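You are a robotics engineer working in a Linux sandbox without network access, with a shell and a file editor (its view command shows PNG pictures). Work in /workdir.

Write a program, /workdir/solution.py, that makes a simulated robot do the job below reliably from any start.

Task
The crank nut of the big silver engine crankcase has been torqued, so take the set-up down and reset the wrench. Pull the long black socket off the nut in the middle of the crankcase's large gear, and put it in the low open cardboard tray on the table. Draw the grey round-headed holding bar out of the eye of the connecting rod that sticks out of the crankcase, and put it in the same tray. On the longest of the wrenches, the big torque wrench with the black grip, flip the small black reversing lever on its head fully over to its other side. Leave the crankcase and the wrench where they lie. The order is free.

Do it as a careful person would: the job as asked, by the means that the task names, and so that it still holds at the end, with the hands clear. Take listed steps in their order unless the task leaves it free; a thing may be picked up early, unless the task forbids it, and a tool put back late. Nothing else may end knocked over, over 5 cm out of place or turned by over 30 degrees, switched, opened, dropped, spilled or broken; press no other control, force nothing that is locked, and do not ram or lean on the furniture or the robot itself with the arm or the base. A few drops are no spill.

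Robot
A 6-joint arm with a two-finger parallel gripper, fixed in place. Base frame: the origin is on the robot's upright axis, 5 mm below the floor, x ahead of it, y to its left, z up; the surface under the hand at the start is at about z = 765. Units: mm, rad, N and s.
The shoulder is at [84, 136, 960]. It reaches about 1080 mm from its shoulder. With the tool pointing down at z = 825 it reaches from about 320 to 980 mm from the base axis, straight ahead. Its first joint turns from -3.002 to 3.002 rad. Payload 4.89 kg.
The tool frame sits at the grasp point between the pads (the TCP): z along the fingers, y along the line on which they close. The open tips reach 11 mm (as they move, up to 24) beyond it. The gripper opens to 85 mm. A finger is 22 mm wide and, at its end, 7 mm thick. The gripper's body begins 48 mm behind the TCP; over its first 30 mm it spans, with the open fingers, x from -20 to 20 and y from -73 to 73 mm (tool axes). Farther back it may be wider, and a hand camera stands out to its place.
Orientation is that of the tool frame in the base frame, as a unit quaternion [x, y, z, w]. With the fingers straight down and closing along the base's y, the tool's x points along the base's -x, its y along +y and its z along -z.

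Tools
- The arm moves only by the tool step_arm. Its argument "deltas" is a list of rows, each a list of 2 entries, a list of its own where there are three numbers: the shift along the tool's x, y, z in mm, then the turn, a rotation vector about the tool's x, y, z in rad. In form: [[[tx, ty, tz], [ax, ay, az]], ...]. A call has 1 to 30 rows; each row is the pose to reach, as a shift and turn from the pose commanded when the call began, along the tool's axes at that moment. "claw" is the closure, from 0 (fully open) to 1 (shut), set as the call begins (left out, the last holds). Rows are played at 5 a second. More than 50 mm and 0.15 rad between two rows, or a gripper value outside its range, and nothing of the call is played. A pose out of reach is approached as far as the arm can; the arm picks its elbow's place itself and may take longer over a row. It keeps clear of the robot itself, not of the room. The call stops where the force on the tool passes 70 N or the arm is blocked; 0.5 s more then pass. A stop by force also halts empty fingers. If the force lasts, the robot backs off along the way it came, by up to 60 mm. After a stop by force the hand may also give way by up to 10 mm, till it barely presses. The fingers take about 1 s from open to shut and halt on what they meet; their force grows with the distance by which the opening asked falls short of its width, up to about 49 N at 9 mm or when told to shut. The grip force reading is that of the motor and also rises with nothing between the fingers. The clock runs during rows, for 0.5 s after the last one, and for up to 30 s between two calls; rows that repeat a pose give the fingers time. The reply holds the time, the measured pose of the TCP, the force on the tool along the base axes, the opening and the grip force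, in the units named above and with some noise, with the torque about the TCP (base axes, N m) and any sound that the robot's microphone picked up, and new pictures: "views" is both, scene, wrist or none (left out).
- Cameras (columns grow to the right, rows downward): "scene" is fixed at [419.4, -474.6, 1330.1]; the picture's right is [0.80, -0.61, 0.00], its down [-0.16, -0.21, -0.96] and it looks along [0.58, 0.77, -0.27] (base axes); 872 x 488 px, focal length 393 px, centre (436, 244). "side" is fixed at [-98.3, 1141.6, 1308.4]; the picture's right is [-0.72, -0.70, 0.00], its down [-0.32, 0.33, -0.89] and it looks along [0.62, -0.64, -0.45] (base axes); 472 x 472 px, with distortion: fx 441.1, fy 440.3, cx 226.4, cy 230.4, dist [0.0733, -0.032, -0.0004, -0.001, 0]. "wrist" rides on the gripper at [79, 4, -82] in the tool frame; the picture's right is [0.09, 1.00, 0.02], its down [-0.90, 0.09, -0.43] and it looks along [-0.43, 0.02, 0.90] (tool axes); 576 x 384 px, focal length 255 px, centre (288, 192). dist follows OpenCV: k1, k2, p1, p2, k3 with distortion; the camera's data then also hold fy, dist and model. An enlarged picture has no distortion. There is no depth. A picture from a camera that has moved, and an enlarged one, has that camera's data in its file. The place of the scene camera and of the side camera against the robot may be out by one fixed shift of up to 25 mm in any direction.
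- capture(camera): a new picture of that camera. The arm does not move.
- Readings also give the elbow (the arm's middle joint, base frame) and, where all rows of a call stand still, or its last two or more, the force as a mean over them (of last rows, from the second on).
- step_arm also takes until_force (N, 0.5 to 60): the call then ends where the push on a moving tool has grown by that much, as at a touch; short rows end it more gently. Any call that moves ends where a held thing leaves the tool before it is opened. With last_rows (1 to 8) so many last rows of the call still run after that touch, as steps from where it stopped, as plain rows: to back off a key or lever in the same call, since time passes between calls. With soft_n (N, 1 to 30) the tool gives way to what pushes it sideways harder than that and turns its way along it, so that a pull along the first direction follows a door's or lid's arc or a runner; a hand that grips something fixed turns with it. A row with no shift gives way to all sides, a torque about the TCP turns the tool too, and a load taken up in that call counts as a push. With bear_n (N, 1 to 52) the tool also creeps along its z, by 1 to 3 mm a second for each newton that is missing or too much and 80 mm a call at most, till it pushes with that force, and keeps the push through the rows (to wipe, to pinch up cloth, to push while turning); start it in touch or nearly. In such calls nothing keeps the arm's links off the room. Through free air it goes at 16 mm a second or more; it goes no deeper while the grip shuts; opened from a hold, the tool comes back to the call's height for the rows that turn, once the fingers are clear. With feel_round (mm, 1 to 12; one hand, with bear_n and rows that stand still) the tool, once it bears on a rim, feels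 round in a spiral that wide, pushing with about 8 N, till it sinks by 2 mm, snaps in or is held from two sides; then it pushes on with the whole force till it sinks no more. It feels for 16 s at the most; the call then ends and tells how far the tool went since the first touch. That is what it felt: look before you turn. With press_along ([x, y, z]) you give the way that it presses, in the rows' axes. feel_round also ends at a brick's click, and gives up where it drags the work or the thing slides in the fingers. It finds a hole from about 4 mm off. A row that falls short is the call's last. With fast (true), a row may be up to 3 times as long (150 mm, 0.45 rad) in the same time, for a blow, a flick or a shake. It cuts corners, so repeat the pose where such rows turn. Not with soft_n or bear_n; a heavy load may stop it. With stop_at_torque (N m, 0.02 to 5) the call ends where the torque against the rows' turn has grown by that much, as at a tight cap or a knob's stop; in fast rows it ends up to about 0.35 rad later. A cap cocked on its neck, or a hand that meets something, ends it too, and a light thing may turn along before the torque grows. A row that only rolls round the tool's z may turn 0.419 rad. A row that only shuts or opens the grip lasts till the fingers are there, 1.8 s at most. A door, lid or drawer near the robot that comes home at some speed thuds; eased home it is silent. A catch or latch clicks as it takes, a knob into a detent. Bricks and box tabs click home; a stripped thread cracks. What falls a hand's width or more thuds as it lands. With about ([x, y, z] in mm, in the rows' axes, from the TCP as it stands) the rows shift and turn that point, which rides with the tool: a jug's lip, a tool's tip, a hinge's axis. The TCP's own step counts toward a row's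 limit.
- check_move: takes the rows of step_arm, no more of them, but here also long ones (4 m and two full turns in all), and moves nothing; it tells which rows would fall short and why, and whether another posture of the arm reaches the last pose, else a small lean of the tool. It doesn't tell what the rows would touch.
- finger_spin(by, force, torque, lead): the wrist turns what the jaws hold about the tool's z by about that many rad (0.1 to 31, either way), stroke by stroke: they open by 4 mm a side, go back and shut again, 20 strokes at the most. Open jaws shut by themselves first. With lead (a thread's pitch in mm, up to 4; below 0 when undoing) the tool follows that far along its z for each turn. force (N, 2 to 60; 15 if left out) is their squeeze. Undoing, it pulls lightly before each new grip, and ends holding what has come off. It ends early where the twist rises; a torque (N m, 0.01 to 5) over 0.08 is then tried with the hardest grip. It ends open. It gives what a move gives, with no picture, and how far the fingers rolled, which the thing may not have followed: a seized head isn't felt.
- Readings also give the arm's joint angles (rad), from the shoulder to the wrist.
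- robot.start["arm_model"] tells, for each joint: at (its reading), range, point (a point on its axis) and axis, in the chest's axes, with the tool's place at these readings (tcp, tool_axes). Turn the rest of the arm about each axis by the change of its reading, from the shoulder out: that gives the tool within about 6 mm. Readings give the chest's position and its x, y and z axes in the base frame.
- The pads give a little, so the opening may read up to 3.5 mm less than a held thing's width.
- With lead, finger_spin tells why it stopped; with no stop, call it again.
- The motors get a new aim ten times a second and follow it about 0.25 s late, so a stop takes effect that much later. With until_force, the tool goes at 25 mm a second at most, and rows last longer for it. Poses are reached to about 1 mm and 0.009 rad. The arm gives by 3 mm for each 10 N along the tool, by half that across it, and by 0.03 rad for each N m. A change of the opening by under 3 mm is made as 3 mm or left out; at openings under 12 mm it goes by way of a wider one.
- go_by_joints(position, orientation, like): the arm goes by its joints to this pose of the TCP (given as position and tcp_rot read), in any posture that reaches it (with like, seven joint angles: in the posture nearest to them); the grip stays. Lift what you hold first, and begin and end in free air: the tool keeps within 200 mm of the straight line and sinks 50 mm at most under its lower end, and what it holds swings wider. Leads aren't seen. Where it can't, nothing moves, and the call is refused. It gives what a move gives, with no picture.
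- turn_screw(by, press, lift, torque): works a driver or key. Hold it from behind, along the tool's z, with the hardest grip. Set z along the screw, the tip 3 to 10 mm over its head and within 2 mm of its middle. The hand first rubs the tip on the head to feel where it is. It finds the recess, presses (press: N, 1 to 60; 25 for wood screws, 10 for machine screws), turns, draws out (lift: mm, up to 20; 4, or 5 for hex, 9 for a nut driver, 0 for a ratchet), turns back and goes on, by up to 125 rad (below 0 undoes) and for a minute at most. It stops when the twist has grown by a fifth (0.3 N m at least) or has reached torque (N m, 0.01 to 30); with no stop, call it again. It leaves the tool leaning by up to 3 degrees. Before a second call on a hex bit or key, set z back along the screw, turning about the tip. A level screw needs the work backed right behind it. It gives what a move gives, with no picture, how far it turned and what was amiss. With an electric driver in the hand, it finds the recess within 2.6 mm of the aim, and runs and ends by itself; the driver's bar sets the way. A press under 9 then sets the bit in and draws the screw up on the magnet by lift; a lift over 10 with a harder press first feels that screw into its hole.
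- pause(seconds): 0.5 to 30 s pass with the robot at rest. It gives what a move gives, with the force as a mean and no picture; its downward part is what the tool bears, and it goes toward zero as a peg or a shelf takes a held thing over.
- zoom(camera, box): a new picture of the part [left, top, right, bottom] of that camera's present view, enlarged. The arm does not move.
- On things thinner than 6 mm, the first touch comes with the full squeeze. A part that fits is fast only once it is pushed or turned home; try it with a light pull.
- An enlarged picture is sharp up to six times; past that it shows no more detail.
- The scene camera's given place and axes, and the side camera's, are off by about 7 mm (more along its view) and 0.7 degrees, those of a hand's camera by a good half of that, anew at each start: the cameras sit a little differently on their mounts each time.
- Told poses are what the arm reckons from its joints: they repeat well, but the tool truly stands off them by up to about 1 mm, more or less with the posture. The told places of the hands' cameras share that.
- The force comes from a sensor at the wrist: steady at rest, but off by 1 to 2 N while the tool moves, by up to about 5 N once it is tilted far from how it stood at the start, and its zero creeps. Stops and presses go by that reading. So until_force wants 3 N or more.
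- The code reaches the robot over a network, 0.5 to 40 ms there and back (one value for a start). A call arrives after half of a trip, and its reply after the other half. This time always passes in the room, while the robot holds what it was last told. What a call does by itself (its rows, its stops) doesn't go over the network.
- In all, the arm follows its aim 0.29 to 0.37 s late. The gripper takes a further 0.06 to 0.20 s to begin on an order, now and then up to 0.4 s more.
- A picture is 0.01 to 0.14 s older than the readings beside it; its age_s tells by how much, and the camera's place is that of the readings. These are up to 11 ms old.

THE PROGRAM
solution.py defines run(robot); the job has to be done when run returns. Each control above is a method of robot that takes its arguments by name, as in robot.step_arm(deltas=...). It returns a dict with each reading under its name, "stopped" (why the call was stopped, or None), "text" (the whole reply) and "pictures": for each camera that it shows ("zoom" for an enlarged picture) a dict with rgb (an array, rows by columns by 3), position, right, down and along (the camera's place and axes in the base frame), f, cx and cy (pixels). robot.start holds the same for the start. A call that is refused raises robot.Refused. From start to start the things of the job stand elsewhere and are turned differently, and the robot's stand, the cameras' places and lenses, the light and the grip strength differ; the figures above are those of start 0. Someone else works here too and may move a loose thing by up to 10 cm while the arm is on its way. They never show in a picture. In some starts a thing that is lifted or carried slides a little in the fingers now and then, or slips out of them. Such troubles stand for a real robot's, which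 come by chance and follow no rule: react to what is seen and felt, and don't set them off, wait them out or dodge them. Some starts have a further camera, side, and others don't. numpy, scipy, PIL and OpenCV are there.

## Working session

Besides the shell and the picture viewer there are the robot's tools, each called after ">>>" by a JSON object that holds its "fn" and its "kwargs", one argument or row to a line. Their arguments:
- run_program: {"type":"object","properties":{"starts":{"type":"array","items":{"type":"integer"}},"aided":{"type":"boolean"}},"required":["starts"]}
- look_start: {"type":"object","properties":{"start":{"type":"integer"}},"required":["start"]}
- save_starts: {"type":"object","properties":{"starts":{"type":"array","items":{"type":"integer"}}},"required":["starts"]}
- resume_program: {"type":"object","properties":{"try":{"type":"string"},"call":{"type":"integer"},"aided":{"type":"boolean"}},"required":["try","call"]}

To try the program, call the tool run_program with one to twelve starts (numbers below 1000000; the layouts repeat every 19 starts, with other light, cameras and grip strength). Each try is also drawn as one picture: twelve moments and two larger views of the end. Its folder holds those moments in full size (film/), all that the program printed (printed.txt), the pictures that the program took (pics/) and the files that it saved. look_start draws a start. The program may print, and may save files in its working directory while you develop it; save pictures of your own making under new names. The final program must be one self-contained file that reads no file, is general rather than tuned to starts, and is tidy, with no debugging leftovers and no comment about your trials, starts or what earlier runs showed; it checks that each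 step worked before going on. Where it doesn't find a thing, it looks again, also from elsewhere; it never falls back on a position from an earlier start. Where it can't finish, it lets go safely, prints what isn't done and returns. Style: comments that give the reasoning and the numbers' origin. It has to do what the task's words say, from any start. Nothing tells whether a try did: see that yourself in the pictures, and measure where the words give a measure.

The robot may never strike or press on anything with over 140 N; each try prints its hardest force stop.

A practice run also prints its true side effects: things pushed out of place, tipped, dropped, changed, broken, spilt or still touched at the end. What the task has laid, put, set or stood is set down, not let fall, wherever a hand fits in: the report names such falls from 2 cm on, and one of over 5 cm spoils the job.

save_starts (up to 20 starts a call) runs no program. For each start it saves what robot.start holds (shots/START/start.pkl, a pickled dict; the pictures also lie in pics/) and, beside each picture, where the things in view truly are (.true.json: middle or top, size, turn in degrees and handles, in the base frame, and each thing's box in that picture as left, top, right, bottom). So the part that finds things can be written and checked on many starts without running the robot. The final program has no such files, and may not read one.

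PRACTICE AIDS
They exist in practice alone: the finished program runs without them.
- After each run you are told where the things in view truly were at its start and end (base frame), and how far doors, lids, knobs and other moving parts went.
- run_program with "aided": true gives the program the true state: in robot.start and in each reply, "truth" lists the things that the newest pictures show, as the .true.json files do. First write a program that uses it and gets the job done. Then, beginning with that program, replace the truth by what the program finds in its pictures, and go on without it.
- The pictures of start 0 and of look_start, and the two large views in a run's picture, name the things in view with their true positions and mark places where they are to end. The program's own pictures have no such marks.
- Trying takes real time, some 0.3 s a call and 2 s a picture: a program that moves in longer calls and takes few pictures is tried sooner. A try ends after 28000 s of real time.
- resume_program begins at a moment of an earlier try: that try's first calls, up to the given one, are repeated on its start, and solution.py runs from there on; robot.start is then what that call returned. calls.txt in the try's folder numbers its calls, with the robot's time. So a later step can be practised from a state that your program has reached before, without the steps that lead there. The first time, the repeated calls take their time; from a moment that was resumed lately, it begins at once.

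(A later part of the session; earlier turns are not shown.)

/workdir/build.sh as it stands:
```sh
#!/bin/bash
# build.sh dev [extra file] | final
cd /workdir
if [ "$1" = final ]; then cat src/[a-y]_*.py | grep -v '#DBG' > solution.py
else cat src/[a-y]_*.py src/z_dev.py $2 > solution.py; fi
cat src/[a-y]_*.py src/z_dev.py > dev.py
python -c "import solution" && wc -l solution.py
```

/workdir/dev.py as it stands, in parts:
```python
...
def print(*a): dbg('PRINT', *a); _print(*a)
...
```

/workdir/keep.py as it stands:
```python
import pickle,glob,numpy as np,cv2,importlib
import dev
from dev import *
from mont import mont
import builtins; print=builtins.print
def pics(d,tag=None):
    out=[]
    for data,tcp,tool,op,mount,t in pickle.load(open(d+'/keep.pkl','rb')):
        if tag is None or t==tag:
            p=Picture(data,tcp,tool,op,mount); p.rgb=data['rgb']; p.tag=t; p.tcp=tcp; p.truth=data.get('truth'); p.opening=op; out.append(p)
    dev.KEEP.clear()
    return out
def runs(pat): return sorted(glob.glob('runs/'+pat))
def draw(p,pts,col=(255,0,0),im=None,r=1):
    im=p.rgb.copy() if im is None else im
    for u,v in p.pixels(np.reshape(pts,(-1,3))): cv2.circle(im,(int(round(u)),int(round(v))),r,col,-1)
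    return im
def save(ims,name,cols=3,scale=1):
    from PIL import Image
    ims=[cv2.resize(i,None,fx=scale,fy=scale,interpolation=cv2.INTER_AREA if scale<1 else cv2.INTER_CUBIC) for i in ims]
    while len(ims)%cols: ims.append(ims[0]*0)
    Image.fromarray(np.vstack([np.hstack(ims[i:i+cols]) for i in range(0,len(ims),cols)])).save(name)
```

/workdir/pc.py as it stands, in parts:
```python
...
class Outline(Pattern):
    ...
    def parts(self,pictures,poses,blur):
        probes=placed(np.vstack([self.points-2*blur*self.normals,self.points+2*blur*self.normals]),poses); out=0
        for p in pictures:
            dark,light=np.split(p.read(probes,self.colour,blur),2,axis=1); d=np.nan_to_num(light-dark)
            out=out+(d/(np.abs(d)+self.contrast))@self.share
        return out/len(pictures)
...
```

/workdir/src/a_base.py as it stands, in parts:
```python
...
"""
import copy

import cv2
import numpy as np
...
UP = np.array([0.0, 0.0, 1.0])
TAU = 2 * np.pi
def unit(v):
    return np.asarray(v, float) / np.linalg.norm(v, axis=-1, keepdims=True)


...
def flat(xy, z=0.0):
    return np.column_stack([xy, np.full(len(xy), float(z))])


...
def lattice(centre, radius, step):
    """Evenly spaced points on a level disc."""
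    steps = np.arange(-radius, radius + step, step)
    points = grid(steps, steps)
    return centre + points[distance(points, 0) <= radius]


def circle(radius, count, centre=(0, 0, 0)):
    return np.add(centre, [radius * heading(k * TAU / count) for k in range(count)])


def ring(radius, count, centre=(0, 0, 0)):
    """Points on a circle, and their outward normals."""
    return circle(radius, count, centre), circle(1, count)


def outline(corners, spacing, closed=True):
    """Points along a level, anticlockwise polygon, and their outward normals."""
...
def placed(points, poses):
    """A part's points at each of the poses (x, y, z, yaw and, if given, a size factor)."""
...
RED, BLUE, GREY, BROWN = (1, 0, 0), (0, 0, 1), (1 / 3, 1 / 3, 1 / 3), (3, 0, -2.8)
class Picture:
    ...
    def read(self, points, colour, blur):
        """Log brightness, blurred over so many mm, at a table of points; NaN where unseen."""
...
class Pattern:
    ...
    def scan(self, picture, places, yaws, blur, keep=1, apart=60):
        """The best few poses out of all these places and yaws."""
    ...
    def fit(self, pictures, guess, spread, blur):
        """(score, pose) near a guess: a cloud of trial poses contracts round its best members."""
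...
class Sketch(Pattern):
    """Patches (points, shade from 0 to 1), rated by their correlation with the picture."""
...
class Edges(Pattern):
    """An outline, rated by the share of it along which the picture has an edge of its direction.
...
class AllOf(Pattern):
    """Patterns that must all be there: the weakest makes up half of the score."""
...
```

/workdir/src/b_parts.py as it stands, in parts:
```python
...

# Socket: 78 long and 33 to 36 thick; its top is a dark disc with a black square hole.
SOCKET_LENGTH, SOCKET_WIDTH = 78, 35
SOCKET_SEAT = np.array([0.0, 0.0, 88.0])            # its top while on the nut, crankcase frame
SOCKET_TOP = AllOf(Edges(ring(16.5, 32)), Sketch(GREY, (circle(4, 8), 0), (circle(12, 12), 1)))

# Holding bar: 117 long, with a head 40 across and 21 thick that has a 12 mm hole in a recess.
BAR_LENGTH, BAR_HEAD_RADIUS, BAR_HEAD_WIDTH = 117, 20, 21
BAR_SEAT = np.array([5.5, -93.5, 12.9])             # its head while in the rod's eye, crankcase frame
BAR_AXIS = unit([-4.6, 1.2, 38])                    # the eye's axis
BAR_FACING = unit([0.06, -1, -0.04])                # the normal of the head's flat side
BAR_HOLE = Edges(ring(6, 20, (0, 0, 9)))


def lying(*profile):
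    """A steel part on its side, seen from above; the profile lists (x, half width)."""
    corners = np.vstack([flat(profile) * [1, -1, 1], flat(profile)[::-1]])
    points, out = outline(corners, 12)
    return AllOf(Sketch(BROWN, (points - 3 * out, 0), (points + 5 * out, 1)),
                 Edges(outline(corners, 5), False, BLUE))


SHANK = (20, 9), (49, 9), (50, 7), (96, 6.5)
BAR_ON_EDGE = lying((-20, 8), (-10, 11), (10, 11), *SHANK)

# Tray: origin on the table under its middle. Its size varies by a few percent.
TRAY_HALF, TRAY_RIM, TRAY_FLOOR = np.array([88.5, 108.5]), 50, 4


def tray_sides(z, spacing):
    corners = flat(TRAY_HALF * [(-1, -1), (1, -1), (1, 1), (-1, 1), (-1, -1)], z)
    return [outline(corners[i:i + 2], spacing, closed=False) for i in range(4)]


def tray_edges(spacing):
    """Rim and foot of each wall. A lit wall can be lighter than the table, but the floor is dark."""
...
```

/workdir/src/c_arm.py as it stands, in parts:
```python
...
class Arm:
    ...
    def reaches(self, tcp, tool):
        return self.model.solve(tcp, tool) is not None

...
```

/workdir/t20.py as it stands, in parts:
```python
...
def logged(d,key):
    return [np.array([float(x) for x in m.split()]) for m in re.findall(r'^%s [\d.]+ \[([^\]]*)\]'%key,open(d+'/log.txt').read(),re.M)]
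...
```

>>> {"fn": "run_program", "kwargs": {
  "starts": [109,200003,311111,420007,533333,640001,755555,860002]
}}

```text
start 109: the program ran to its end; ended at 228 s after 113 calls; force stops 0; side effects: none; picture: runs/010_start109/film.png
truly, at the start (base frame, mm): deep socket middle [842.0, 96.0, 961.0], turned -114.0 degrees; card tray top [521.0, 724.0, 764.0], turned -65.0 degrees; crank holding bar middle [830.0, -6.0, 899.0], turned -117.0 degrees; large torque wrench reversing lever middle [833.0, 299.0, 787.0], turned to -0.0 degrees (shut 0.0, open 50.0); hand guard bracket middle [548.0, 446.0, 811.0], turned 25.0 degrees
truly, at the end (base frame, mm): deep socket middle [565.0, 698.0, 803.0], turned -41.0 degrees; card tray top [521.0, 725.0, 764.0], turned -65.0 degrees; crank holding bar middle [510.0, 753.0, 779.0], turned -65.0 degrees; large torque wrench reversing lever middle [837.0, 296.0, 787.0], turned to 50.0 degrees (shut 0.0, open 50.0); large torque wrench square drive middle [852.0, 324.0, 791.0], turned to 0.0 degrees (shut 0.0, open 360.0); small idler gear middle [923.0, 102.0, 937.0], turned to -0.0 degrees (shut 0.0, open 360.0); crank nut middle [856.0, 88.0, 930.0], turned -114.0 degrees; large starter gear middle [862.0, 85.0, 916.0], turned to 0.0 degrees (shut 0.0, open 360.0); small torque wrench setting grip middle [749.0, 377.0, 777.0], turned to 0.0 degrees (shut 0.0, open 270.0); engine crankcase middle [942.0, 211.0, 853.0], turned -114.0 degrees; bubble wrap middle [895.0, 372.0, 764.0]; small torque wrench middle [891.0, 430.0, 777.0], turned -159.0 degrees; can lid middle [925.0, 622.0, 943.0], turned -21.0 degrees; small torque wrench reversing lever middle [935.0, 435.0, 780.0], turned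 to 0.0 degrees (shut 0.0, open 50.0); taper punch middle [857.0, 449.0, 767.0], turned 110.0 degrees; large torque wrench middle [771.0, 196.0, 775.0], turned -122.0 degrees
truly, parts that move: large torque wrench reversing lever turns from 0 (shut) to 50 (open) degrees: -0 at the start, -0 to 50 on the way, 50 at the end; large starter gear turns from 0 (shut) to 360 (open) degrees: 0 at the start, 0 to 0 on the way, 0 at the end; small idler gear turns from 0 (shut) to 360 (open) degrees: -0 at the start, -0 to -0 on the way, -0 at the end; crankshaft turns from 0 (shut) to 360 (open) degrees: -0.2 at the start, -0.2 to -0.2 on the way, -0.2 at the end; connecting rod turns from 0 (shut) to 360 (open) degrees: -12.3 at the start, -12.3 to -12.3 on the way, -12.3 at the end; cam chain turns from -100 (shut) to 100 (open) degrees: -1.5 at the start, -1.5 to -1.5 on the way, -1.5 at the end; chain tensioner guide turns from 0 (shut) to 12 (open) degrees: -0 at the start, -0 to -0 on the way, -0 at the end; cam chain turns from -100 (shut) to 100 (open) degrees: 1.4 at the start, 1.4 to 1.4 on the way, 1.4 at the end

start 200003: the program ran to its end; ended at 171 s after 75 calls; force stops 0; side effects: none; picture: runs/010_start200003/film.png
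truly, at the start (base frame, mm): deep socket middle [784.0, 162.0, 956.0], turned -111.0 degrees; card tray top [503.0, 761.0, 760.0], turned 133.0 degrees; crank holding bar middle [777.0, 59.0, 894.0], turned -115.0 degrees; funnel middle [485.0, 440.0, 818.0], turned 91.0 degrees; small torque wrench setting grip middle [678.0, 437.0, 773.0], turned to 0.0 degrees (shut 0.0, open 270.0)
truly, at the end (base frame, mm): deep socket middle [551.0, 749.0, 799.0], turned -36.0 degrees; card tray top [503.0, 761.0, 760.0], turned 133.0 degrees; crank holding bar middle [479.0, 781.0, 774.0], turned -47.0 degrees; large torque wrench reversing lever middle [770.0, 361.0, 782.0], turned to 50.0 degrees (shut 0.0, open 50.0); large torque wrench square drive middle [782.0, 390.0, 787.0], turned to 0.0 degrees (shut 0.0, open 360.0); crank nut middle [798.0, 154.0, 926.0], turned -111.0 degrees; small idler gear middle [865.0, 171.0, 933.0], turned to -0.0 degrees (shut 0.0, open 360.0); large starter gear middle [805.0, 151.0, 912.0], turned to 0.0 degrees (shut 0.0, open 360.0); small torque wrench setting grip middle [678.0, 437.0, 773.0], turned to 0.0 degrees (shut 0.0, open 270.0); engine crankcase middle [879.0, 282.0, 849.0], turned -111.0 degrees; bubble wrap middle [823.0, 439.0, 759.0]; small torque wrench middle [816.0, 498.0, 773.0], turned -156.0 degrees; large torque wrench middle [709.0, 258.0, 770.0], turned -119.0 degrees; taper punch middle [781.0, 514.0, 762.0], turned 113.0 degrees; can lid middle [840.0, 691.0, 938.0], turned -18.0 degrees; crankshaft middle [822.0, 142.0, 872.0], turned to -0.2 degrees (shut 0.0, open 360.0)
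truly, parts that move: small torque wrench setting grip turns from 0 (shut) to 270 (open) degrees: 0 at the start, 0 to 0 on the way, 0 at the end; large starter gear turns from 0 (shut) to 360 (open) degrees: 0 at the start, 0 to 0 on the way, 0 at the end; small idler gear turns from 0 (shut) to 360 (open) degrees: -0 at the start, -0 to -0 on the way, -0 at the end; crankshaft turns from 0 (shut) to 360 (open) degrees: -0.2 at the start, -0.2 to -0.2 on the way, -0.2 at the end; connecting rod turns from 0 (shut) to 360 (open) degrees: -12.3 at the start, -12.3 to -12.3 on the way, -12.3 at the end; cam chain turns from -100 (shut) to 100 (open) degrees: -1.5 at the start, -1.5 to -1.5 on the way, -1.5 at the end; cam chain turns from -100 (shut) to 100 (open) degrees: 1.4 at the start, 1.4 to 1.4 on the way, 1.4 at the end; cam chain turns from -100 (shut) to 100 (open) degrees: -5.5 at the start, -5.6 to -5.5 on the way, -5.6 at the end

start 311111: the program ran to its end; ended at 173 s after 75 calls; force stops 0; side effects: none; picture: runs/010_start311111/film.png
truly, at the start (base frame, mm): deep socket middle [694.0, -521.0, 957.0], turned -157.0 degrees; card tray top [851.0, 112.0, 761.0], turned 149.0 degrees; crank holding bar middle [614.0, -588.0, 895.0], turned -161.0 degrees; large torque wrench reversing lever middle [826.0, -368.0, 783.0], turned to -0.0 degrees (shut 0.0, open 50.0)
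truly, at the end (base frame, mm): deep socket middle [856.0, 60.0, 800.0], turned -112.0 degrees; card tray top [851.0, 112.0, 761.0], turned 149.0 degrees; crank holding bar middle [873.0, 133.0, 776.0], turned -121.0 degrees; large torque wrench reversing lever middle [828.0, -374.0, 783.0], turned to 50.0 degrees (shut 0.0, open 50.0); large torque wrench square drive middle [857.0, -363.0, 788.0], turned to -0.0 degrees (shut 0.0, open 360.0); crank nut middle [698.0, -537.0, 927.0], turned -157.0 degrees; small idler gear middle [756.0, -573.0, 934.0], turned to -0.0 degrees (shut 0.0, open 360.0); large starter gear middle [700.0, -543.0, 913.0], turned to 0.0 degrees (shut 0.0, open 360.0); engine crankcase middle [846.0, -507.0, 850.0], turned -157.0 degrees; small torque wrench setting grip middle [819.0, -254.0, 774.0], turned to 0.0 degrees (shut 0.0, open 270.0); bubble wrap middle [921.0, -357.0, 760.0]; large torque wrench middle [712.0, -404.0, 771.0], turned -164.0 degrees; small torque wrench middle [959.0, -312.0, 774.0], turned 157.0 degrees; crankshaft middle [705.0, -563.0, 873.0], turned to -0.2 degrees (shut 0.0, open 360.0); taper punch middle [946.0, -275.0, 764.0], turned 67.0 degrees; can lid middle [1115.0, -196.0, 939.0], turned -65.0 degrees
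truly, parts that move: large torque wrench reversing lever turns from 0 (shut) to 50 (open) degrees: -0 at the start, -0 to 50 on the way, 50 at the end; large starter gear turns from 0 (shut) to 360 (open) degrees: 0 at the start, 0 to 0 on the way, 0 at the end; small idler gear turns from 0 (shut) to 360 (open) degrees: -0 at the start, -0 to -0 on the way, -0 at the end; crankshaft turns from 0 (shut) to 360 (open) degrees: -0.2 at the start, -0.2 to -0.2 on the way, -0.2 at the end; connecting rod turns from 0 (shut) to 360 (open) degrees: -12.3 at the start, -12.3 to -12.3 on the way, -12.3 at the end; cam chain turns from -100 (shut) to 100 (open) degrees: -1.5 at the start, -1.5 to -1.5 on the way, -1.5 at the end; cam chain turns from -100 (shut) to 100 (open) degrees: 1.4 at the start, 1.4 to 1.4 on the way, 1.4 at the end; cam chain turns from -100 (shut) to 100 (open) degrees: -5.5 at the start, -5.6 to -5.5 on the way, -5.6 at the end

start 420007: the program ran to its end; ended at 169 s after 73 calls; force stops 0; side effects: none; picture: runs/010_start420007/film.png
truly, at the start (base frame, mm): deep socket middle [612.0, 604.0, 954.0], turned -67.0 degrees; card tray top [49.0, 680.0, 758.0], turned -96.0 degrees; crank holding bar middle [679.0, 525.0, 892.0], turned -70.0 degrees; large torque wrench reversing lever middle [457.0, 735.0, 780.0], turned to -0.0 degrees (shut 0.0, open 50.0); lube cap middle [173.0, 435.0, 844.0], turned 179.0 degrees; assembly lube bottle middle [173.0, 435.0, 799.0], turned 179.0 degrees
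truly, at the end (base frame, mm): deep socket middle [93.0, 703.0, 797.0], turned 2.0 degrees; card tray top [49.0, 680.0, 758.0], turned -96.0 degrees; crank holding bar middle [19.0, 690.0, 772.0], turned -7.0 degrees; large torque wrench reversing lever middle [462.0, 737.0, 780.0], turned to 50.0 degrees (shut 0.0, open 50.0); large torque wrench square drive middle [452.0, 766.0, 785.0], turned to -0.0 degrees (shut 0.0, open 360.0); crank nut middle [628.0, 608.0, 924.0], turned -67.0 degrees; small idler gear middle [663.0, 667.0, 930.0], turned to -0.0 degrees (shut 0.0, open 360.0); large starter gear middle [634.0, 610.0, 910.0], turned to 0.0 degrees (shut 0.0, open 360.0); small torque wrench setting grip middle [344.0, 727.0, 770.0], turned to 0.0 degrees (shut 0.0, open 270.0); engine crankcase middle [596.0, 756.0, 847.0], turned -67.0 degrees; bubble wrap middle [446.0, 830.0, 757.0]; small torque wrench middle [401.0, 867.0, 771.0], turned -112.0 degrees; large torque wrench middle [490.0, 620.0, 768.0], turned -76.0 degrees; can lid middle [284.0, 1023.0, 936.0], turned 26.0 degrees; taper punch middle [365.0, 855.0, 760.0], turned 157.0 degrees; crankshaft middle [654.0, 616.0, 869.0], turned to -0.2 degrees (shut 0.0, open 360.0)
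truly, parts that move: large torque wrench reversing lever turns from 0 (shut) to 50 (open) degrees: -0 at the start, -0 to 50 on the way, 50 at the end; large starter gear turns from 0 (shut) to 360 (open) degrees: 0 at the start, 0 to 0 on the way, 0 at the end; small idler gear turns from 0 (shut) to 360 (open) degrees: -0 at the start, -0 to -0 on the way, -0 at the end; crankshaft turns from 0 (shut) to 360 (open) degrees: -0.2 at the start, -0.2 to -0.2 on the way, -0.2 at the end; connecting rod turns from 0 (shut) to 360 (open) degrees: -12.3 at the start, -12.3 to -12.3 on the way, -12.3 at the end; cam chain turns from -100 (shut) to 100 (open) degrees: -1.5 at the start, -1.5 to -1.5 on the way, -1.5 at the end; cam chain turns from -100 (shut) to 100 (open) degrees: 1.4 at the start, 1.4 to 1.4 on the way, 1.4 at the end; chain tensioner guide turns from 0 (shut) to 12 (open) degrees: -0 at the start, -0 to -0 on the way, -0 at the end

start 533333: the program ran to its end; ended at 209 s after 109 calls; force stops 0; side effects: none; picture: runs/010_start533333/film.png
truly, at the start (base frame, mm): deep socket middle [812.0, 211.0, 956.0], turned -107.0 degrees; card tray top [438.0, 514.0, 760.0], turned -37.0 degrees; crank holding bar middle [812.0, 108.0, 894.0], turned -111.0 degrees; large torque wrench reversing lever middle [780.0, 412.0, 782.0], turned to -0.0 degrees (shut 0.0, open 50.0); large starter gear middle [833.0, 202.0, 912.0], turned to 0.0 degrees (shut 0.0, open 360.0); large torque wrench setting grip middle [623.0, 85.0, 774.0], turned to 0.0 degrees (shut 0.0, open 270.0)
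truly, at the end (base frame, mm): deep socket middle [488.0, 512.0, 799.0], turned -19.0 degrees; card tray top [438.0, 514.0, 760.0], turned -37.0 degrees; crank holding bar middle [411.0, 528.0, 774.0], turned -38.0 degrees; large torque wrench reversing lever middle [785.0, 409.0, 782.0], turned to 50.0 degrees (shut 0.0, open 50.0); large torque wrench square drive middle [795.0, 439.0, 787.0], turned to -0.0 degrees (shut 0.0, open 360.0); small idler gear middle [892.0, 226.0, 932.0], turned to -0.0 degrees (shut 0.0, open 360.0); crank nut middle [827.0, 205.0, 926.0], turned -107.0 degrees; engine crankcase middle [899.0, 337.0, 849.0], turned -107.0 degrees; large starter gear middle [833.0, 202.0, 912.0], turned to 0.0 degrees (shut 0.0, open 360.0); small torque wrench setting grip middle [688.0, 479.0, 772.0], turned to 0.0 degrees (shut 0.0, open 270.0); bubble wrap middle [832.0, 491.0, 759.0]; small torque wrench middle [822.0, 549.0, 773.0], turned -153.0 degrees; can lid middle [833.0, 743.0, 938.0], turned -14.0 degrees; taper punch middle [786.0, 563.0, 763.0], turned 117.0 degrees; extension bar middle [896.0, 548.0, 773.0], turned -153.0 degrees; large torque wrench middle [733.0, 302.0, 770.0], turned -114.0 degrees
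truly, parts that move: large torque wrench reversing lever turns from 0 (shut) to 50 (open) degrees: -0 at the start, -0 to 50 on the way, 50 at the end; large starter gear turns from 0 (shut) to 360 (open) degrees: 0 at the start, 0 to 0 on the way, 0 at the end; large torque wrench setting grip turns from 0 (shut) to 270 (open) degrees: 0 at the start, 0 to 0 on the way, 0 at the end; small idler gear turns from 0 (shut) to 360 (open) degrees: -0 at the start, -0 to -0 on the way, -0 at the end; crankshaft turns from 0 (shut) to 360 (open) degrees: -0.2 at the start, -0.2 to -0.2 on the way, -0.2 at the end; cam chain turns from -100 (shut) to 100 (open) degrees: 1.4 at the start, 1.4 to 1.4 on the way, 1.4 at the end; chain tensioner guide turns from 0 (shut) to 12 (open) degrees: -0 at the start, -0 to -0 on the way, -0 at the end; cam chain turns from -100 (shut) to 100 (open) degrees: -5.5 at the start, -5.6 to -5.5 on the way, -5.6 at the end

start 640001: the program ran to its end; ended at 171 s after 75 calls; force stops 0; side effects: none; picture: runs/010_start640001/film.png
truly, at the start (base frame, mm): deep socket middle [694.0, -521.0, 957.0], turned -157.0 degrees; card tray top [851.0, 112.0, 761.0], turned 149.0 degrees; crank holding bar middle [614.0, -588.0, 895.0], turned -161.0 degrees; funnel middle [610.0, -138.0, 819.0], turned 91.0 degrees
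truly, at the end (base frame, mm): deep socket middle [855.0, 62.0, 800.0], turned -113.0 degrees; card tray top [852.0, 112.0, 761.0], turned 149.0 degrees; crank holding bar middle [873.0, 135.0, 776.0], turned -122.0 degrees; large torque wrench reversing lever middle [828.0, -374.0, 783.0], turned to 50.0 degrees (shut 0.0, open 50.0); large torque wrench square drive middle [857.0, -363.0, 788.0], turned to 0.0 degrees (shut 0.0, open 360.0); small idler gear middle [756.0, -573.0, 934.0], turned to -0.0 degrees (shut 0.0, open 360.0); crank nut middle [698.0, -536.0, 927.0], turned -159.0 degrees; large starter gear middle [700.0, -543.0, 913.0], turned to 0.0 degrees (shut 0.0, open 360.0); small torque wrench setting grip middle [819.0, -254.0, 774.0], turned to 0.0 degrees (shut 0.0, open 270.0); engine crankcase middle [846.0, -507.0, 850.0], turned -157.0 degrees; bubble wrap middle [921.0, -357.0, 760.0]; small torque wrench middle [959.0, -312.0, 774.0], turned 157.0 degrees; can lid middle [1115.0, -196.0, 939.0], turned -65.0 degrees; small torque wrench reversing lever middle [994.0, -339.0, 777.0], turned to 0.0 degrees (shut 0.0, open 50.0); taper punch middle [946.0, -275.0, 764.0], turned 67.0 degrees; large torque wrench middle [711.0, -399.0, 771.0], turned -166.0 degrees
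truly, parts that move: large starter gear turns from 0 (shut) to 360 (open) degrees: 0 at the start, 0 to 0 on the way, 0 at the end; small idler gear turns from 0 (shut) to 360 (open) degrees: -0 at the start, -0 to -0 on the way, -0 at the end; crankshaft turns from 0 (shut) to 360 (open) degrees: -0.2 at the start, -2.1 to -0.2 on the way, -2.1 at the end; connecting rod turns from 0 (shut) to 360 (open) degrees: -12.3 at the start, -12.3 to -10.4 on the way, -10.4 at the end; cam chain turns from -100 (shut) to 100 (open) degrees: -1.5 at the start, -1.5 to -1.5 on the way, -1.5 at the end; cam chain turns from -100 (shut) to 100 (open) degrees: 1.4 at the start, 1.4 to 1.4 on the way, 1.4 at the end; chain tensioner guide turns from 0 (shut) to 12 (open) degrees: -0 at the start, -0 to -0 on the way, -0 at the end; cam chain turns from -100 (shut) to 100 (open) degrees: -5.5 at the start, -5.6 to -5.5 on the way, -5.6 at the end

start 755555: the program ran to its end; ended at 164 s after 73 calls; force stops 0; side effects: none; picture: runs/010_start755555/film.png
truly, at the start (base frame, mm): deep socket middle [811.0, 201.0, 969.0], turned -109.0 degrees; card tray top [454.0, 396.0, 772.0], turned -69.0 degrees; crank holding bar middle [808.0, 98.0, 907.0], turned -112.0 degrees; large torque wrench reversing lever middle [784.0, 403.0, 795.0], turned to -0.0 degrees (shut 0.0, open 50.0); bottle cap middle [933.0, -19.0, 956.0], turned -21.0 degrees
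truly, at the end (base frame, mm): deep socket middle [497.0, 365.0, 811.0], turned -55.0 degrees; card tray top [454.0, 396.0, 772.0], turned -69.0 degrees; crank holding bar middle [438.0, 422.0, 787.0], turned -68.0 degrees; large torque wrench reversing lever middle [790.0, 400.0, 795.0], turned to 50.0 degrees (shut 0.0, open 50.0); large torque wrench square drive middle [801.0, 429.0, 799.0], turned to 0.0 degrees (shut 0.0, open 360.0); crank nut middle [825.0, 194.0, 938.0], turned -109.0 degrees; small idler gear middle [891.0, 214.0, 945.0], turned to -0.0 degrees (shut 0.0, open 360.0); small torque wrench setting grip middle [694.0, 473.0, 785.0], turned to 0.0 degrees (shut 0.0, open 270.0); large starter gear middle [832.0, 191.0, 924.0], turned to 0.0 degrees (shut 0.0, open 360.0); engine crankcase middle [901.0, 325.0, 861.0], turned -109.0 degrees; bubble wrap middle [839.0, 480.0, 771.0]; small torque wrench middle [831.0, 538.0, 785.0], turned -154.0 degrees; large torque wrench middle [735.0, 293.0, 783.0], turned -116.0 degrees; can lid middle [848.0, 732.0, 951.0], turned -16.0 degrees; taper punch middle [795.0, 553.0, 775.0], turned 115.0 degrees; small torque wrench reversing lever middle [874.0, 547.0, 788.0], turned to 0.0 degrees (shut 0.0, open 50.0)
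truly, parts that move: large torque wrench reversing lever turns from 0 (shut) to 50 (open) degrees: -0 at the start, -0 to 50 on the way, 50 at the end; large starter gear turns from 0 (shut) to 360 (open) degrees: 0 at the start, 0 to 0 on the way, 0 at the end; small idler gear turns from 0 (shut) to 360 (open) degrees: -0 at the start, -0 to -0 on the way, -0 at the end; crankshaft turns from 0 (shut) to 360 (open) degrees: -0.2 at the start, -0.2 to -0.2 on the way, -0.2 at the end; connecting rod turns from 0 (shut) to 360 (open) degrees: -12.3 at the start, -12.3 to -12.3 on the way, -12.3 at the end; cam chain turns from -100 (shut) to 100 (open) degrees: -1.5 at the start, -1.5 to -1.5 on the way, -1.5 at the end; cam chain turns from -100 (shut) to 100 (open) degrees: 1.4 at the start, 1.4 to 1.4 on the way, 1.4 at the end; chain tensioner guide turns from 0 (shut) to 12 (open) degrees: -0 at the start, -0 to -0 on the way, -0 at the end

start 860002: the program ran to its end; ended at 173 s after 75 calls; force stops 0; side effects: none; picture: runs/010_start860002/film.png
truly, at the start (base frame, mm): deep socket middle [694.0, -521.0, 957.0], turned -157.0 degrees; card tray top [851.0, 112.0, 761.0], turned 149.0 degrees; crank holding bar middle [614.0, -588.0, 895.0], turned -161.0 degrees; large torque wrench setting grip middle [475.0, -458.0, 776.0], turned to 0.0 degrees (shut 0.0, open 270.0); connecting rod middle [646.0, -576.0, 874.0], turned to -12.3 degrees (shut 0.0, open 360.0); cam chain middle [595.0, -562.0, 805.0], turned to -3.1 degrees (shut -100.0, open 100.0); large starter gear middle [700.0, -543.0, 913.0], turned to 0.0 degrees (shut 0.0, open 360.0); bottle cap middle [596.0, -741.0, 945.0], turned -87.0 degrees;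 cam chain middle [607.0, -579.0, 815.0], turned to -5.5 degrees (shut -100.0, open 100.0); chain tensioner guide middle [615.0, -669.0, 871.0], turned to -0.0 degrees (shut 0.0, open 12.0); cam chain middle [621.0, -599.0, 827.0], turned to 1.4 degrees (shut -100.0, open 100.0)
truly, at the end (base frame, mm): deep socket middle [853.0, 61.0, 800.0], turned -113.0 degrees; card tray top [851.0, 112.0, 761.0], turned 149.0 degrees; crank holding bar middle [870.0, 135.0, 776.0], turned -121.0 degrees; large torque wrench reversing lever middle [828.0, -374.0, 783.0], turned to 50.0 degrees (shut 0.0, open 50.0); large torque wrench square drive middle [857.0, -363.0, 788.0], turned to -0.0 degrees (shut 0.0, open 360.0); small idler gear middle [756.0, -573.0, 934.0], turned to -0.0 degrees (shut 0.0, open 360.0); small torque wrench setting grip middle [819.0, -254.0, 774.0], turned to 0.0 degrees (shut 0.0, open 270.0); engine crankcase middle [846.0, -507.0, 850.0], turned -157.0 degrees; large starter gear middle [700.0, -543.0, 913.0], turned to 0.0 degrees (shut 0.0, open 360.0); bubble wrap middle [921.0, -357.0, 760.0]; small torque wrench middle [959.0, -312.0, 774.0], turned 157.0 degrees; can lid middle [1115.0, -196.0, 939.0], turned -65.0 degrees; small torque wrench reversing lever middle [994.0, -339.0, 777.0], turned to 0.0 degrees (shut 0.0, open 50.0); taper punch middle [946.0, -275.0, 764.0], turned 67.0 degrees; large torque wrench middle [712.0, -405.0, 771.0], turned -164.0 degrees; extension bar middle [1005.0, -370.0, 774.0], turned 157.0 degrees
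truly, parts that move: large torque wrench setting grip turns from 0 (shut) to 270 (open) degrees: 0 at the start, 0 to 0 on the way, 0 at the end; connecting rod turns from 0 (shut) to 360 (open) degrees: -12.3 at the start, -12.3 to -12.3 on the way, -12.3 at the end; cam chain turns from -100 (shut) to 100 (open) degrees: -3.1 at the start, -3.1 to -3.1 on the way, -3.1 at the end; large starter gear turns from 0 (shut) to 360 (open) degrees: 0 at the start, 0 to 0 on the way, 0 at the end; cam chain turns from -100 (shut) to 100 (open) degrees: -5.5 at the start, -5.6 to -5.5 on the way, -5.6 at the end; chain tensioner guide turns from 0 (shut) to 12 (open) degrees: -0 at the start, -0 to -0 on the way, -0 at the end; cam chain turns from -100 (shut) to 100 (open) degrees: 1.4 at the start, 1.4 to 1.4 on the way, 1.4 at the end; small idler gear turns from 0 (shut) to 360 (open) degrees: -0 at the start, -0 to -0 on the way, -0 at the end
```

```bash
cd /workdir; for d in runs/010_start*; do echo "== $d"; grep -E "^(check tray|H |reach|torque|head|lever|big torque)" $d/log.txt | cut -c1-58 | sed 's/  */ /g; s/big torque wrench swing/W/; s/\(head [0-9.]*\).*/\1/;s/\(\[(0\...\).*/\1/' | tr '\n' ';'; echo; done; grep -A5 -m2 "check case" runs/010_start640001/log.txt | cut -c1-200
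```

```text
== runs/010_start109
check tray 0.15 [ 1.91 -1.82 -0. -0.01 -0. ];check tray 0.13 [2.2 0.63 0. 0.03 0. ];check tray 0.14 [ 0.11 -0.93 -0. -0.01 0. ];reach [True, True, True, True, True, True];H 59.16;check tray 0.14 [ 4.01 1.1 0. -0. 0. ];check tray 0.14 [ 3.76 1.07 -0. 0. 0. ];check tray 0.14 [ 8.86 3.17 0. 0.03 -0. ];H 88.66;H 36.16;W 0 [(0.71;head 0.79;lever 0.78 -25.91;H 24.25;torque [-0.25, 0.25, -0.63];head 0.82;lever 0.75 23.82;
== runs/010_start200003
check tray 0.32 [ 1.85 -0.15 -0. 0.02 -0. ];reach [True, True, True, True, True, True];H 58.15;check tray 0.37 [-1.33 -1.84 0. -0. 0. ];H 93.95;H 36.75;W 0 [(0.76;head 0.82;lever 0.78 -24.94;H 23.96;torque [-0.14, 0.0, -0.42];head 0.79;lever 0.76 23.45;
== runs/010_start311111
check tray 0.33 [-7.69 2.57 -0. -0.01 -0. ];reach [True, True, True, True, True, True];H 59.93;check tray 0.34 [-5.2 1.85 -0. 0.01 -0. ];H 80.53;H 32.33;W 0 [(0.72;head 0.80;lever 0.75 -26.18;H 24.71;torque [0.0, 0.05, -0.15];head 0.80;lever 0.80 24.61;
== runs/010_start420007
check tray 0.24 [ 2.26 -0.61 -0. 0.01 0. ];reach [True, True, True, True, True, True];H 59.52;check tray 0.27 [ 1. 0.15 -0. -0.02 -0. ];H 80.72;H 33.52;W 0 [(0.76;head 0.83;lever 0.79 -25.10;H 24.65;torque [-0.22, -0.06, -0.67];head 0.80;lever 0.79 24.68;
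== runs/010_start533333
check tray 0.20 [ 2.41 -0.23 0. 0.03 -0. ];check tray 0.19 [ 3.09 1.26 0. -0. 0. ];check tray 0.19 [1.85 2.25 0. 0.02 0. ];reach [True, True, True, True, True, True];H 58.42;check tray 0.18 [-1.1 1.67 -0. -0.04 -0. ];check tray 0.18 [ 0.08 0.78 0. -0.03 -0. ];check tray 0.18 [-0.17 1.58 -0. -0.02 0. ];H 92.72;H 34.62;W 0 [(0.79;head 0.78;lever 0.78 -26.33;H 25.51;torque [-0.05, 0.06, -0.09];head 0.79;lever 0.78 25.43;
== runs/010_start640001
check tray 0.32 [-7.24 2.21 0. -0.02 0. ];reach [True, True, True, True, True, True];H 59.51;check tray 0.29 [-0.01 -0.38 0. -0.01 0. ];H 80.31;H 33.41;W 0 [(0.72;head 0.83;lever 0.80 -24.50;H 24.73;torque [0.06, -0.06, -0.63];head 0.84;lever 0.78 25.06;
== runs/010_start755555
check tray 0.32 [-1.59 0.76 0. 0.02 -0. ];reach [True, True, True, True, True, True];H 59.63;check tray 0.32 [ 1.18 -0.02 -0. -0.01 -0. ];H 94.73;H 38.33;W 0 [(0.72;head 0.83;lever 0.74 -24.93;H 23.66;torque [0.04, -0.01, -0.44];head 0.81;lever 0.77 24.90;
== runs/010_start860002
check tray 0.42 [-2.09 -1.37 -0. -0. -0. ];reach [True, True, True, True, True, True];H 58.86;check tray 0.56 [-0.99 -0.32 -0. 0.01 0. ];H 81.16;H 34.56;W 0 [(0.72;head 0.86;lever 0.79 -25.37;H 24.40;torque [0.02, 0.01, -0.17];head 0.80;lever 0.75 25.07;
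check case 0.53 [0.61 0.09 0.   0.  ]
  #21 t=40.6 n=3 {'claw': 0.3529411764705882} [682.6, -479.1, 1011.2] F [0.5, 3.0, 2.0] w 55.20 g 0.00 
  #22 t=43.5 n=11 {'until_force': 8} [691.7, -510.7, 974.7] F [1.0, 3.0, 1.8] w 55.20 g 0.10 
  #23 t=46.0 n=5 {'claw': 1.0} [691.5, -510.9, 974.9] F [0.6, 2.9, 1.4] w 35.60 g 64.70 
  #24 t=49.2 n=13 {'until_force': 55} [684.3, -485.5, 1028.8] F [0.9, 2.4, -0.3] w 35.60 g 65.40 
  #25 t=50.7 n=4 {} [675.2, -450.9, 1100.3] F [0.7, 2.4, -1.0] w 35.60 g 65.20 
--
check case 0.72 [ 0.42 -1.35  0.    0.  ]
  #39 t=80.0 n=3 {'claw': 0.5176470588235293} [608.4, -566.8, 988.1] F [0.2, -0.2, -0.6] w 40.80 g 0.10 
  #40 t=82.8 n=11 {'until_force': 8} [609.0, -567.1, 938.5] F [-0.2, -0.2, -0.2] w 40.80 g 0.00 
  #41 t=85.3 n=5 {'claw': 1.0} [607.7, -567.6, 938.5] F [-2.9, -1.2, -0.3] w 20.80 g 68.00 
  #42 t=88.5 n=13 {'until_force': 55} [601.6, -535.4, 988.6] F [-0.3, -0.4, -3.2] w 20.80 g 67.20 
  #43 t=90.0 n=4 {} [592.1, -492.1, 1055.4] F [-0.3, -0.6, -2.9] w 20.80 g 68.10 
```

```bash
cd /workdir && python - <<'E'
from t20 import *
ims=[]
pts=np.vstack([p for p,_ in tray_sides(TRAY_RIM,10)+tray_sides(TRAY_FLOOR,20)])
for d in runs('010_start[1-57]*'):
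    T=logged(d,'tray')[0]; c=pics(d,'check_tray')
    for p in (c[0],c[-1]): ims.append(draw(p,placed(pts,T)))
save(ims,'v/a.png',4,.75)
E
```

```text
(no output)
```

View /workdir/v/a.png

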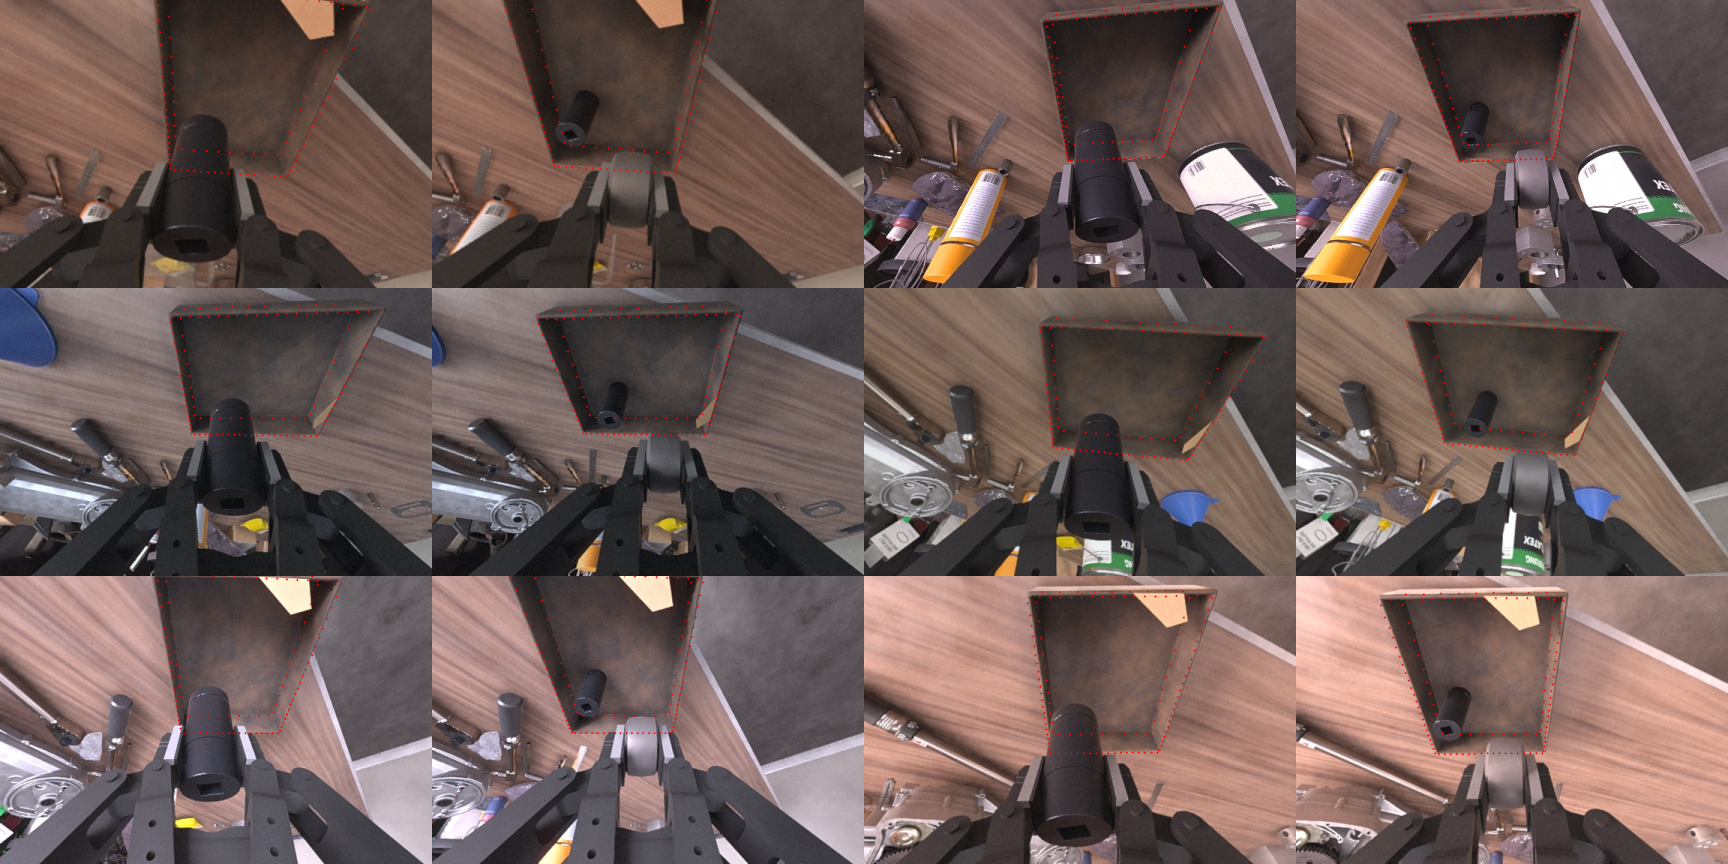

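```bash
cd /workdir && python - <<'E'
s=open('src/b_parts.py').read()
a=s.index('# Socket: 78 long'); b=s.index('# Tray: origin')
s=s[:a]+'''# Socket: 78 long and 33 to 36 thick; its top is a dark disc with a black square hole.
SOCKET_LENGTH, SOCKET_WIDTH = 78, 35
SOCKET_SEAT = np.array([-2.0, 0.0, 87.0])           # its top while on the nut, crankcase frame
SOCKET_TOP = AllOf(Edges(ring(16.5, 32)), Sketch(GREY, (circle(4, 8), 0), (circle(12, 12), 1)))

# Holding bar: 117 long, with a head 40 across and 21 thick that has a 12 mm hole in a recess.
BAR_HEAD_WIDTH = 21
BAR_SEAT = np.array([5.5, -93.5, 12.9])             # its head while in the rod's eye, crankcase frame
BAR_AXIS = unit([-4.6, 1.2, 38])                    # the eye's axis
BAR_FACING = unit([0.06, -1, -0.04])                # the normal of the head's flat side
BAR_HOLE = Edges(ring(6, 20, (0, 0, 9)))

# A way of resting on a level surface: how the part then looks from above, how high over the
# surface that look is drawn, how wide the part is at its origin and from where to where x it reaches.
Rest = namedtuple("Rest", "look height width span")


def lying(height, width, *profile):
    """A steel part on its side; the profile lists its (x, half width) from end to end."""
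    corners = np.vstack([flat(profile) * [1, -1, 1], flat(profile)[::-1]])
    points, out = outline(corners, 12)
    look = AllOf(Sketch(BROWN, (points - 3 * out, 0), (points + 5 * out, 1)),
                 Edges(outline(corners, 6), False))
    return Rest(look, height, width, (profile[0][0], profile[-1][0]))


SOCKET, BAR = "socket", "holding bar"
STANDING = Rest(AllOf(Edges(ring(16.5, 32), False), SOCKET_TOP.parts[1]), SOCKET_LENGTH, SOCKET_WIDTH, (-17, 17))
SHANK = (-14, 9), (15, 9), (16, 7), (62, 6.5)       # x counts from the middle of the bar's shoulder
RESTS = {SOCKET: [STANDING, lying(17, SOCKET_WIDTH, (-39, 16.5), (39, 16.5))],
         BAR: [lying(15, 18, (-54, 8), (-44, 11), (-24, 11), *SHANK),
               lying(10, 18, (-54, 5), (-48, 14), (-39, 19.5), (-29, 19.5), (-20, 14), *SHANK)]}

'''+s[b:]
open('src/b_parts.py','w').write(s)
s=open('src/a_base.py').read()
s=s.replace('import copy\n','import copy\nfrom collections import namedtuple\n')
open('src/a_base.py','w').write(s)
E
cat > t25.py <<'E'
from t20 import *
import time
def spot(p,part,middle,radius):
    out=[]
    for rest in RESTS[part]:
        yaws=np.arange(1 if rest is STANDING else 48)*TAU/48
        for q in rest.look.scan(p,lattice(middle+UP*rest.height,radius,3 if rest is STANDING else 4),yaws,2,keep=2,apart=15):
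            out.append((*rest.look.fit([p],q,(1.5,1.5,0,.04),1),RESTS[part].index(rest)))
    return max(out,key=lambda f:f[0])
for d in runs('009_start*')+runs('010_start*'):
    T=logged(d,'tray')[-1]; P=pics(d,'tray'); line=d[-6:]; t=time.time()
    for part in (SOCKET,BAR):
        for p in (P[0] if part==SOCKET else P[-2],P[-1]):
            s,q,k=spot(p,part,T[:3]+UP*4,120); line+='  %.2f r%d'%(s,k)
        line+=' |'
    print(line,'%.1f'%(time.time()-t))
E
./build.sh dev && python t25.py
```

```text
889 solution.py
art104  0.48 r1  0.72 r0 |  0.49 r0  0.64 r0 | 9.1
art105  0.45 r1  0.94 r0 |  0.45 r0  0.64 r0 | 8.3
art106  0.47 r1  0.73 r0 |  0.45 r0  0.61 r1 | 8.5
art107  0.48 r1  0.91 r0 |  0.51 r0  0.65 r0 | 8.4
art108  0.49 r1  0.95 r0 |  0.55 r0  0.58 r1 | 8.4
art109  0.46 r1  0.94 r0 |  0.52 r0  0.64 r0 | 8.6
art110  0.48 r1  0.71 r0 |  0.51 r0  0.76 r0 | 8.4
art111  0.47 r1  0.74 r0 |  0.54 r0  0.61 r1 | 8.2
art109  0.47 r1  0.86 r0 |  0.50 r0  0.63 r0 | 8.1
200003  0.52 r1  0.66 r0 |  0.49 r0  0.67 r0 | 8.1
311111  0.51 r1  0.94 r0 |  0.55 r0  0.61 r1 | 8.4
420007  0.45 r1  0.92 r0 |  0.43 r0  0.67 r0 | 8.2
533333  0.54 r1  0.89 r0 |  0.46 r0  0.71 r0 | 8.8
640001  0.42 r1  0.94 r0 |  0.49 r0  0.62 r1 | 8.5
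755555  0.52 r1  0.95 r0 |  0.45 r0  0.61 r0 | 7.9
860002  0.48 r1  0.93 r0 |  0.55 r0  0.63 r0 | 8.2
```

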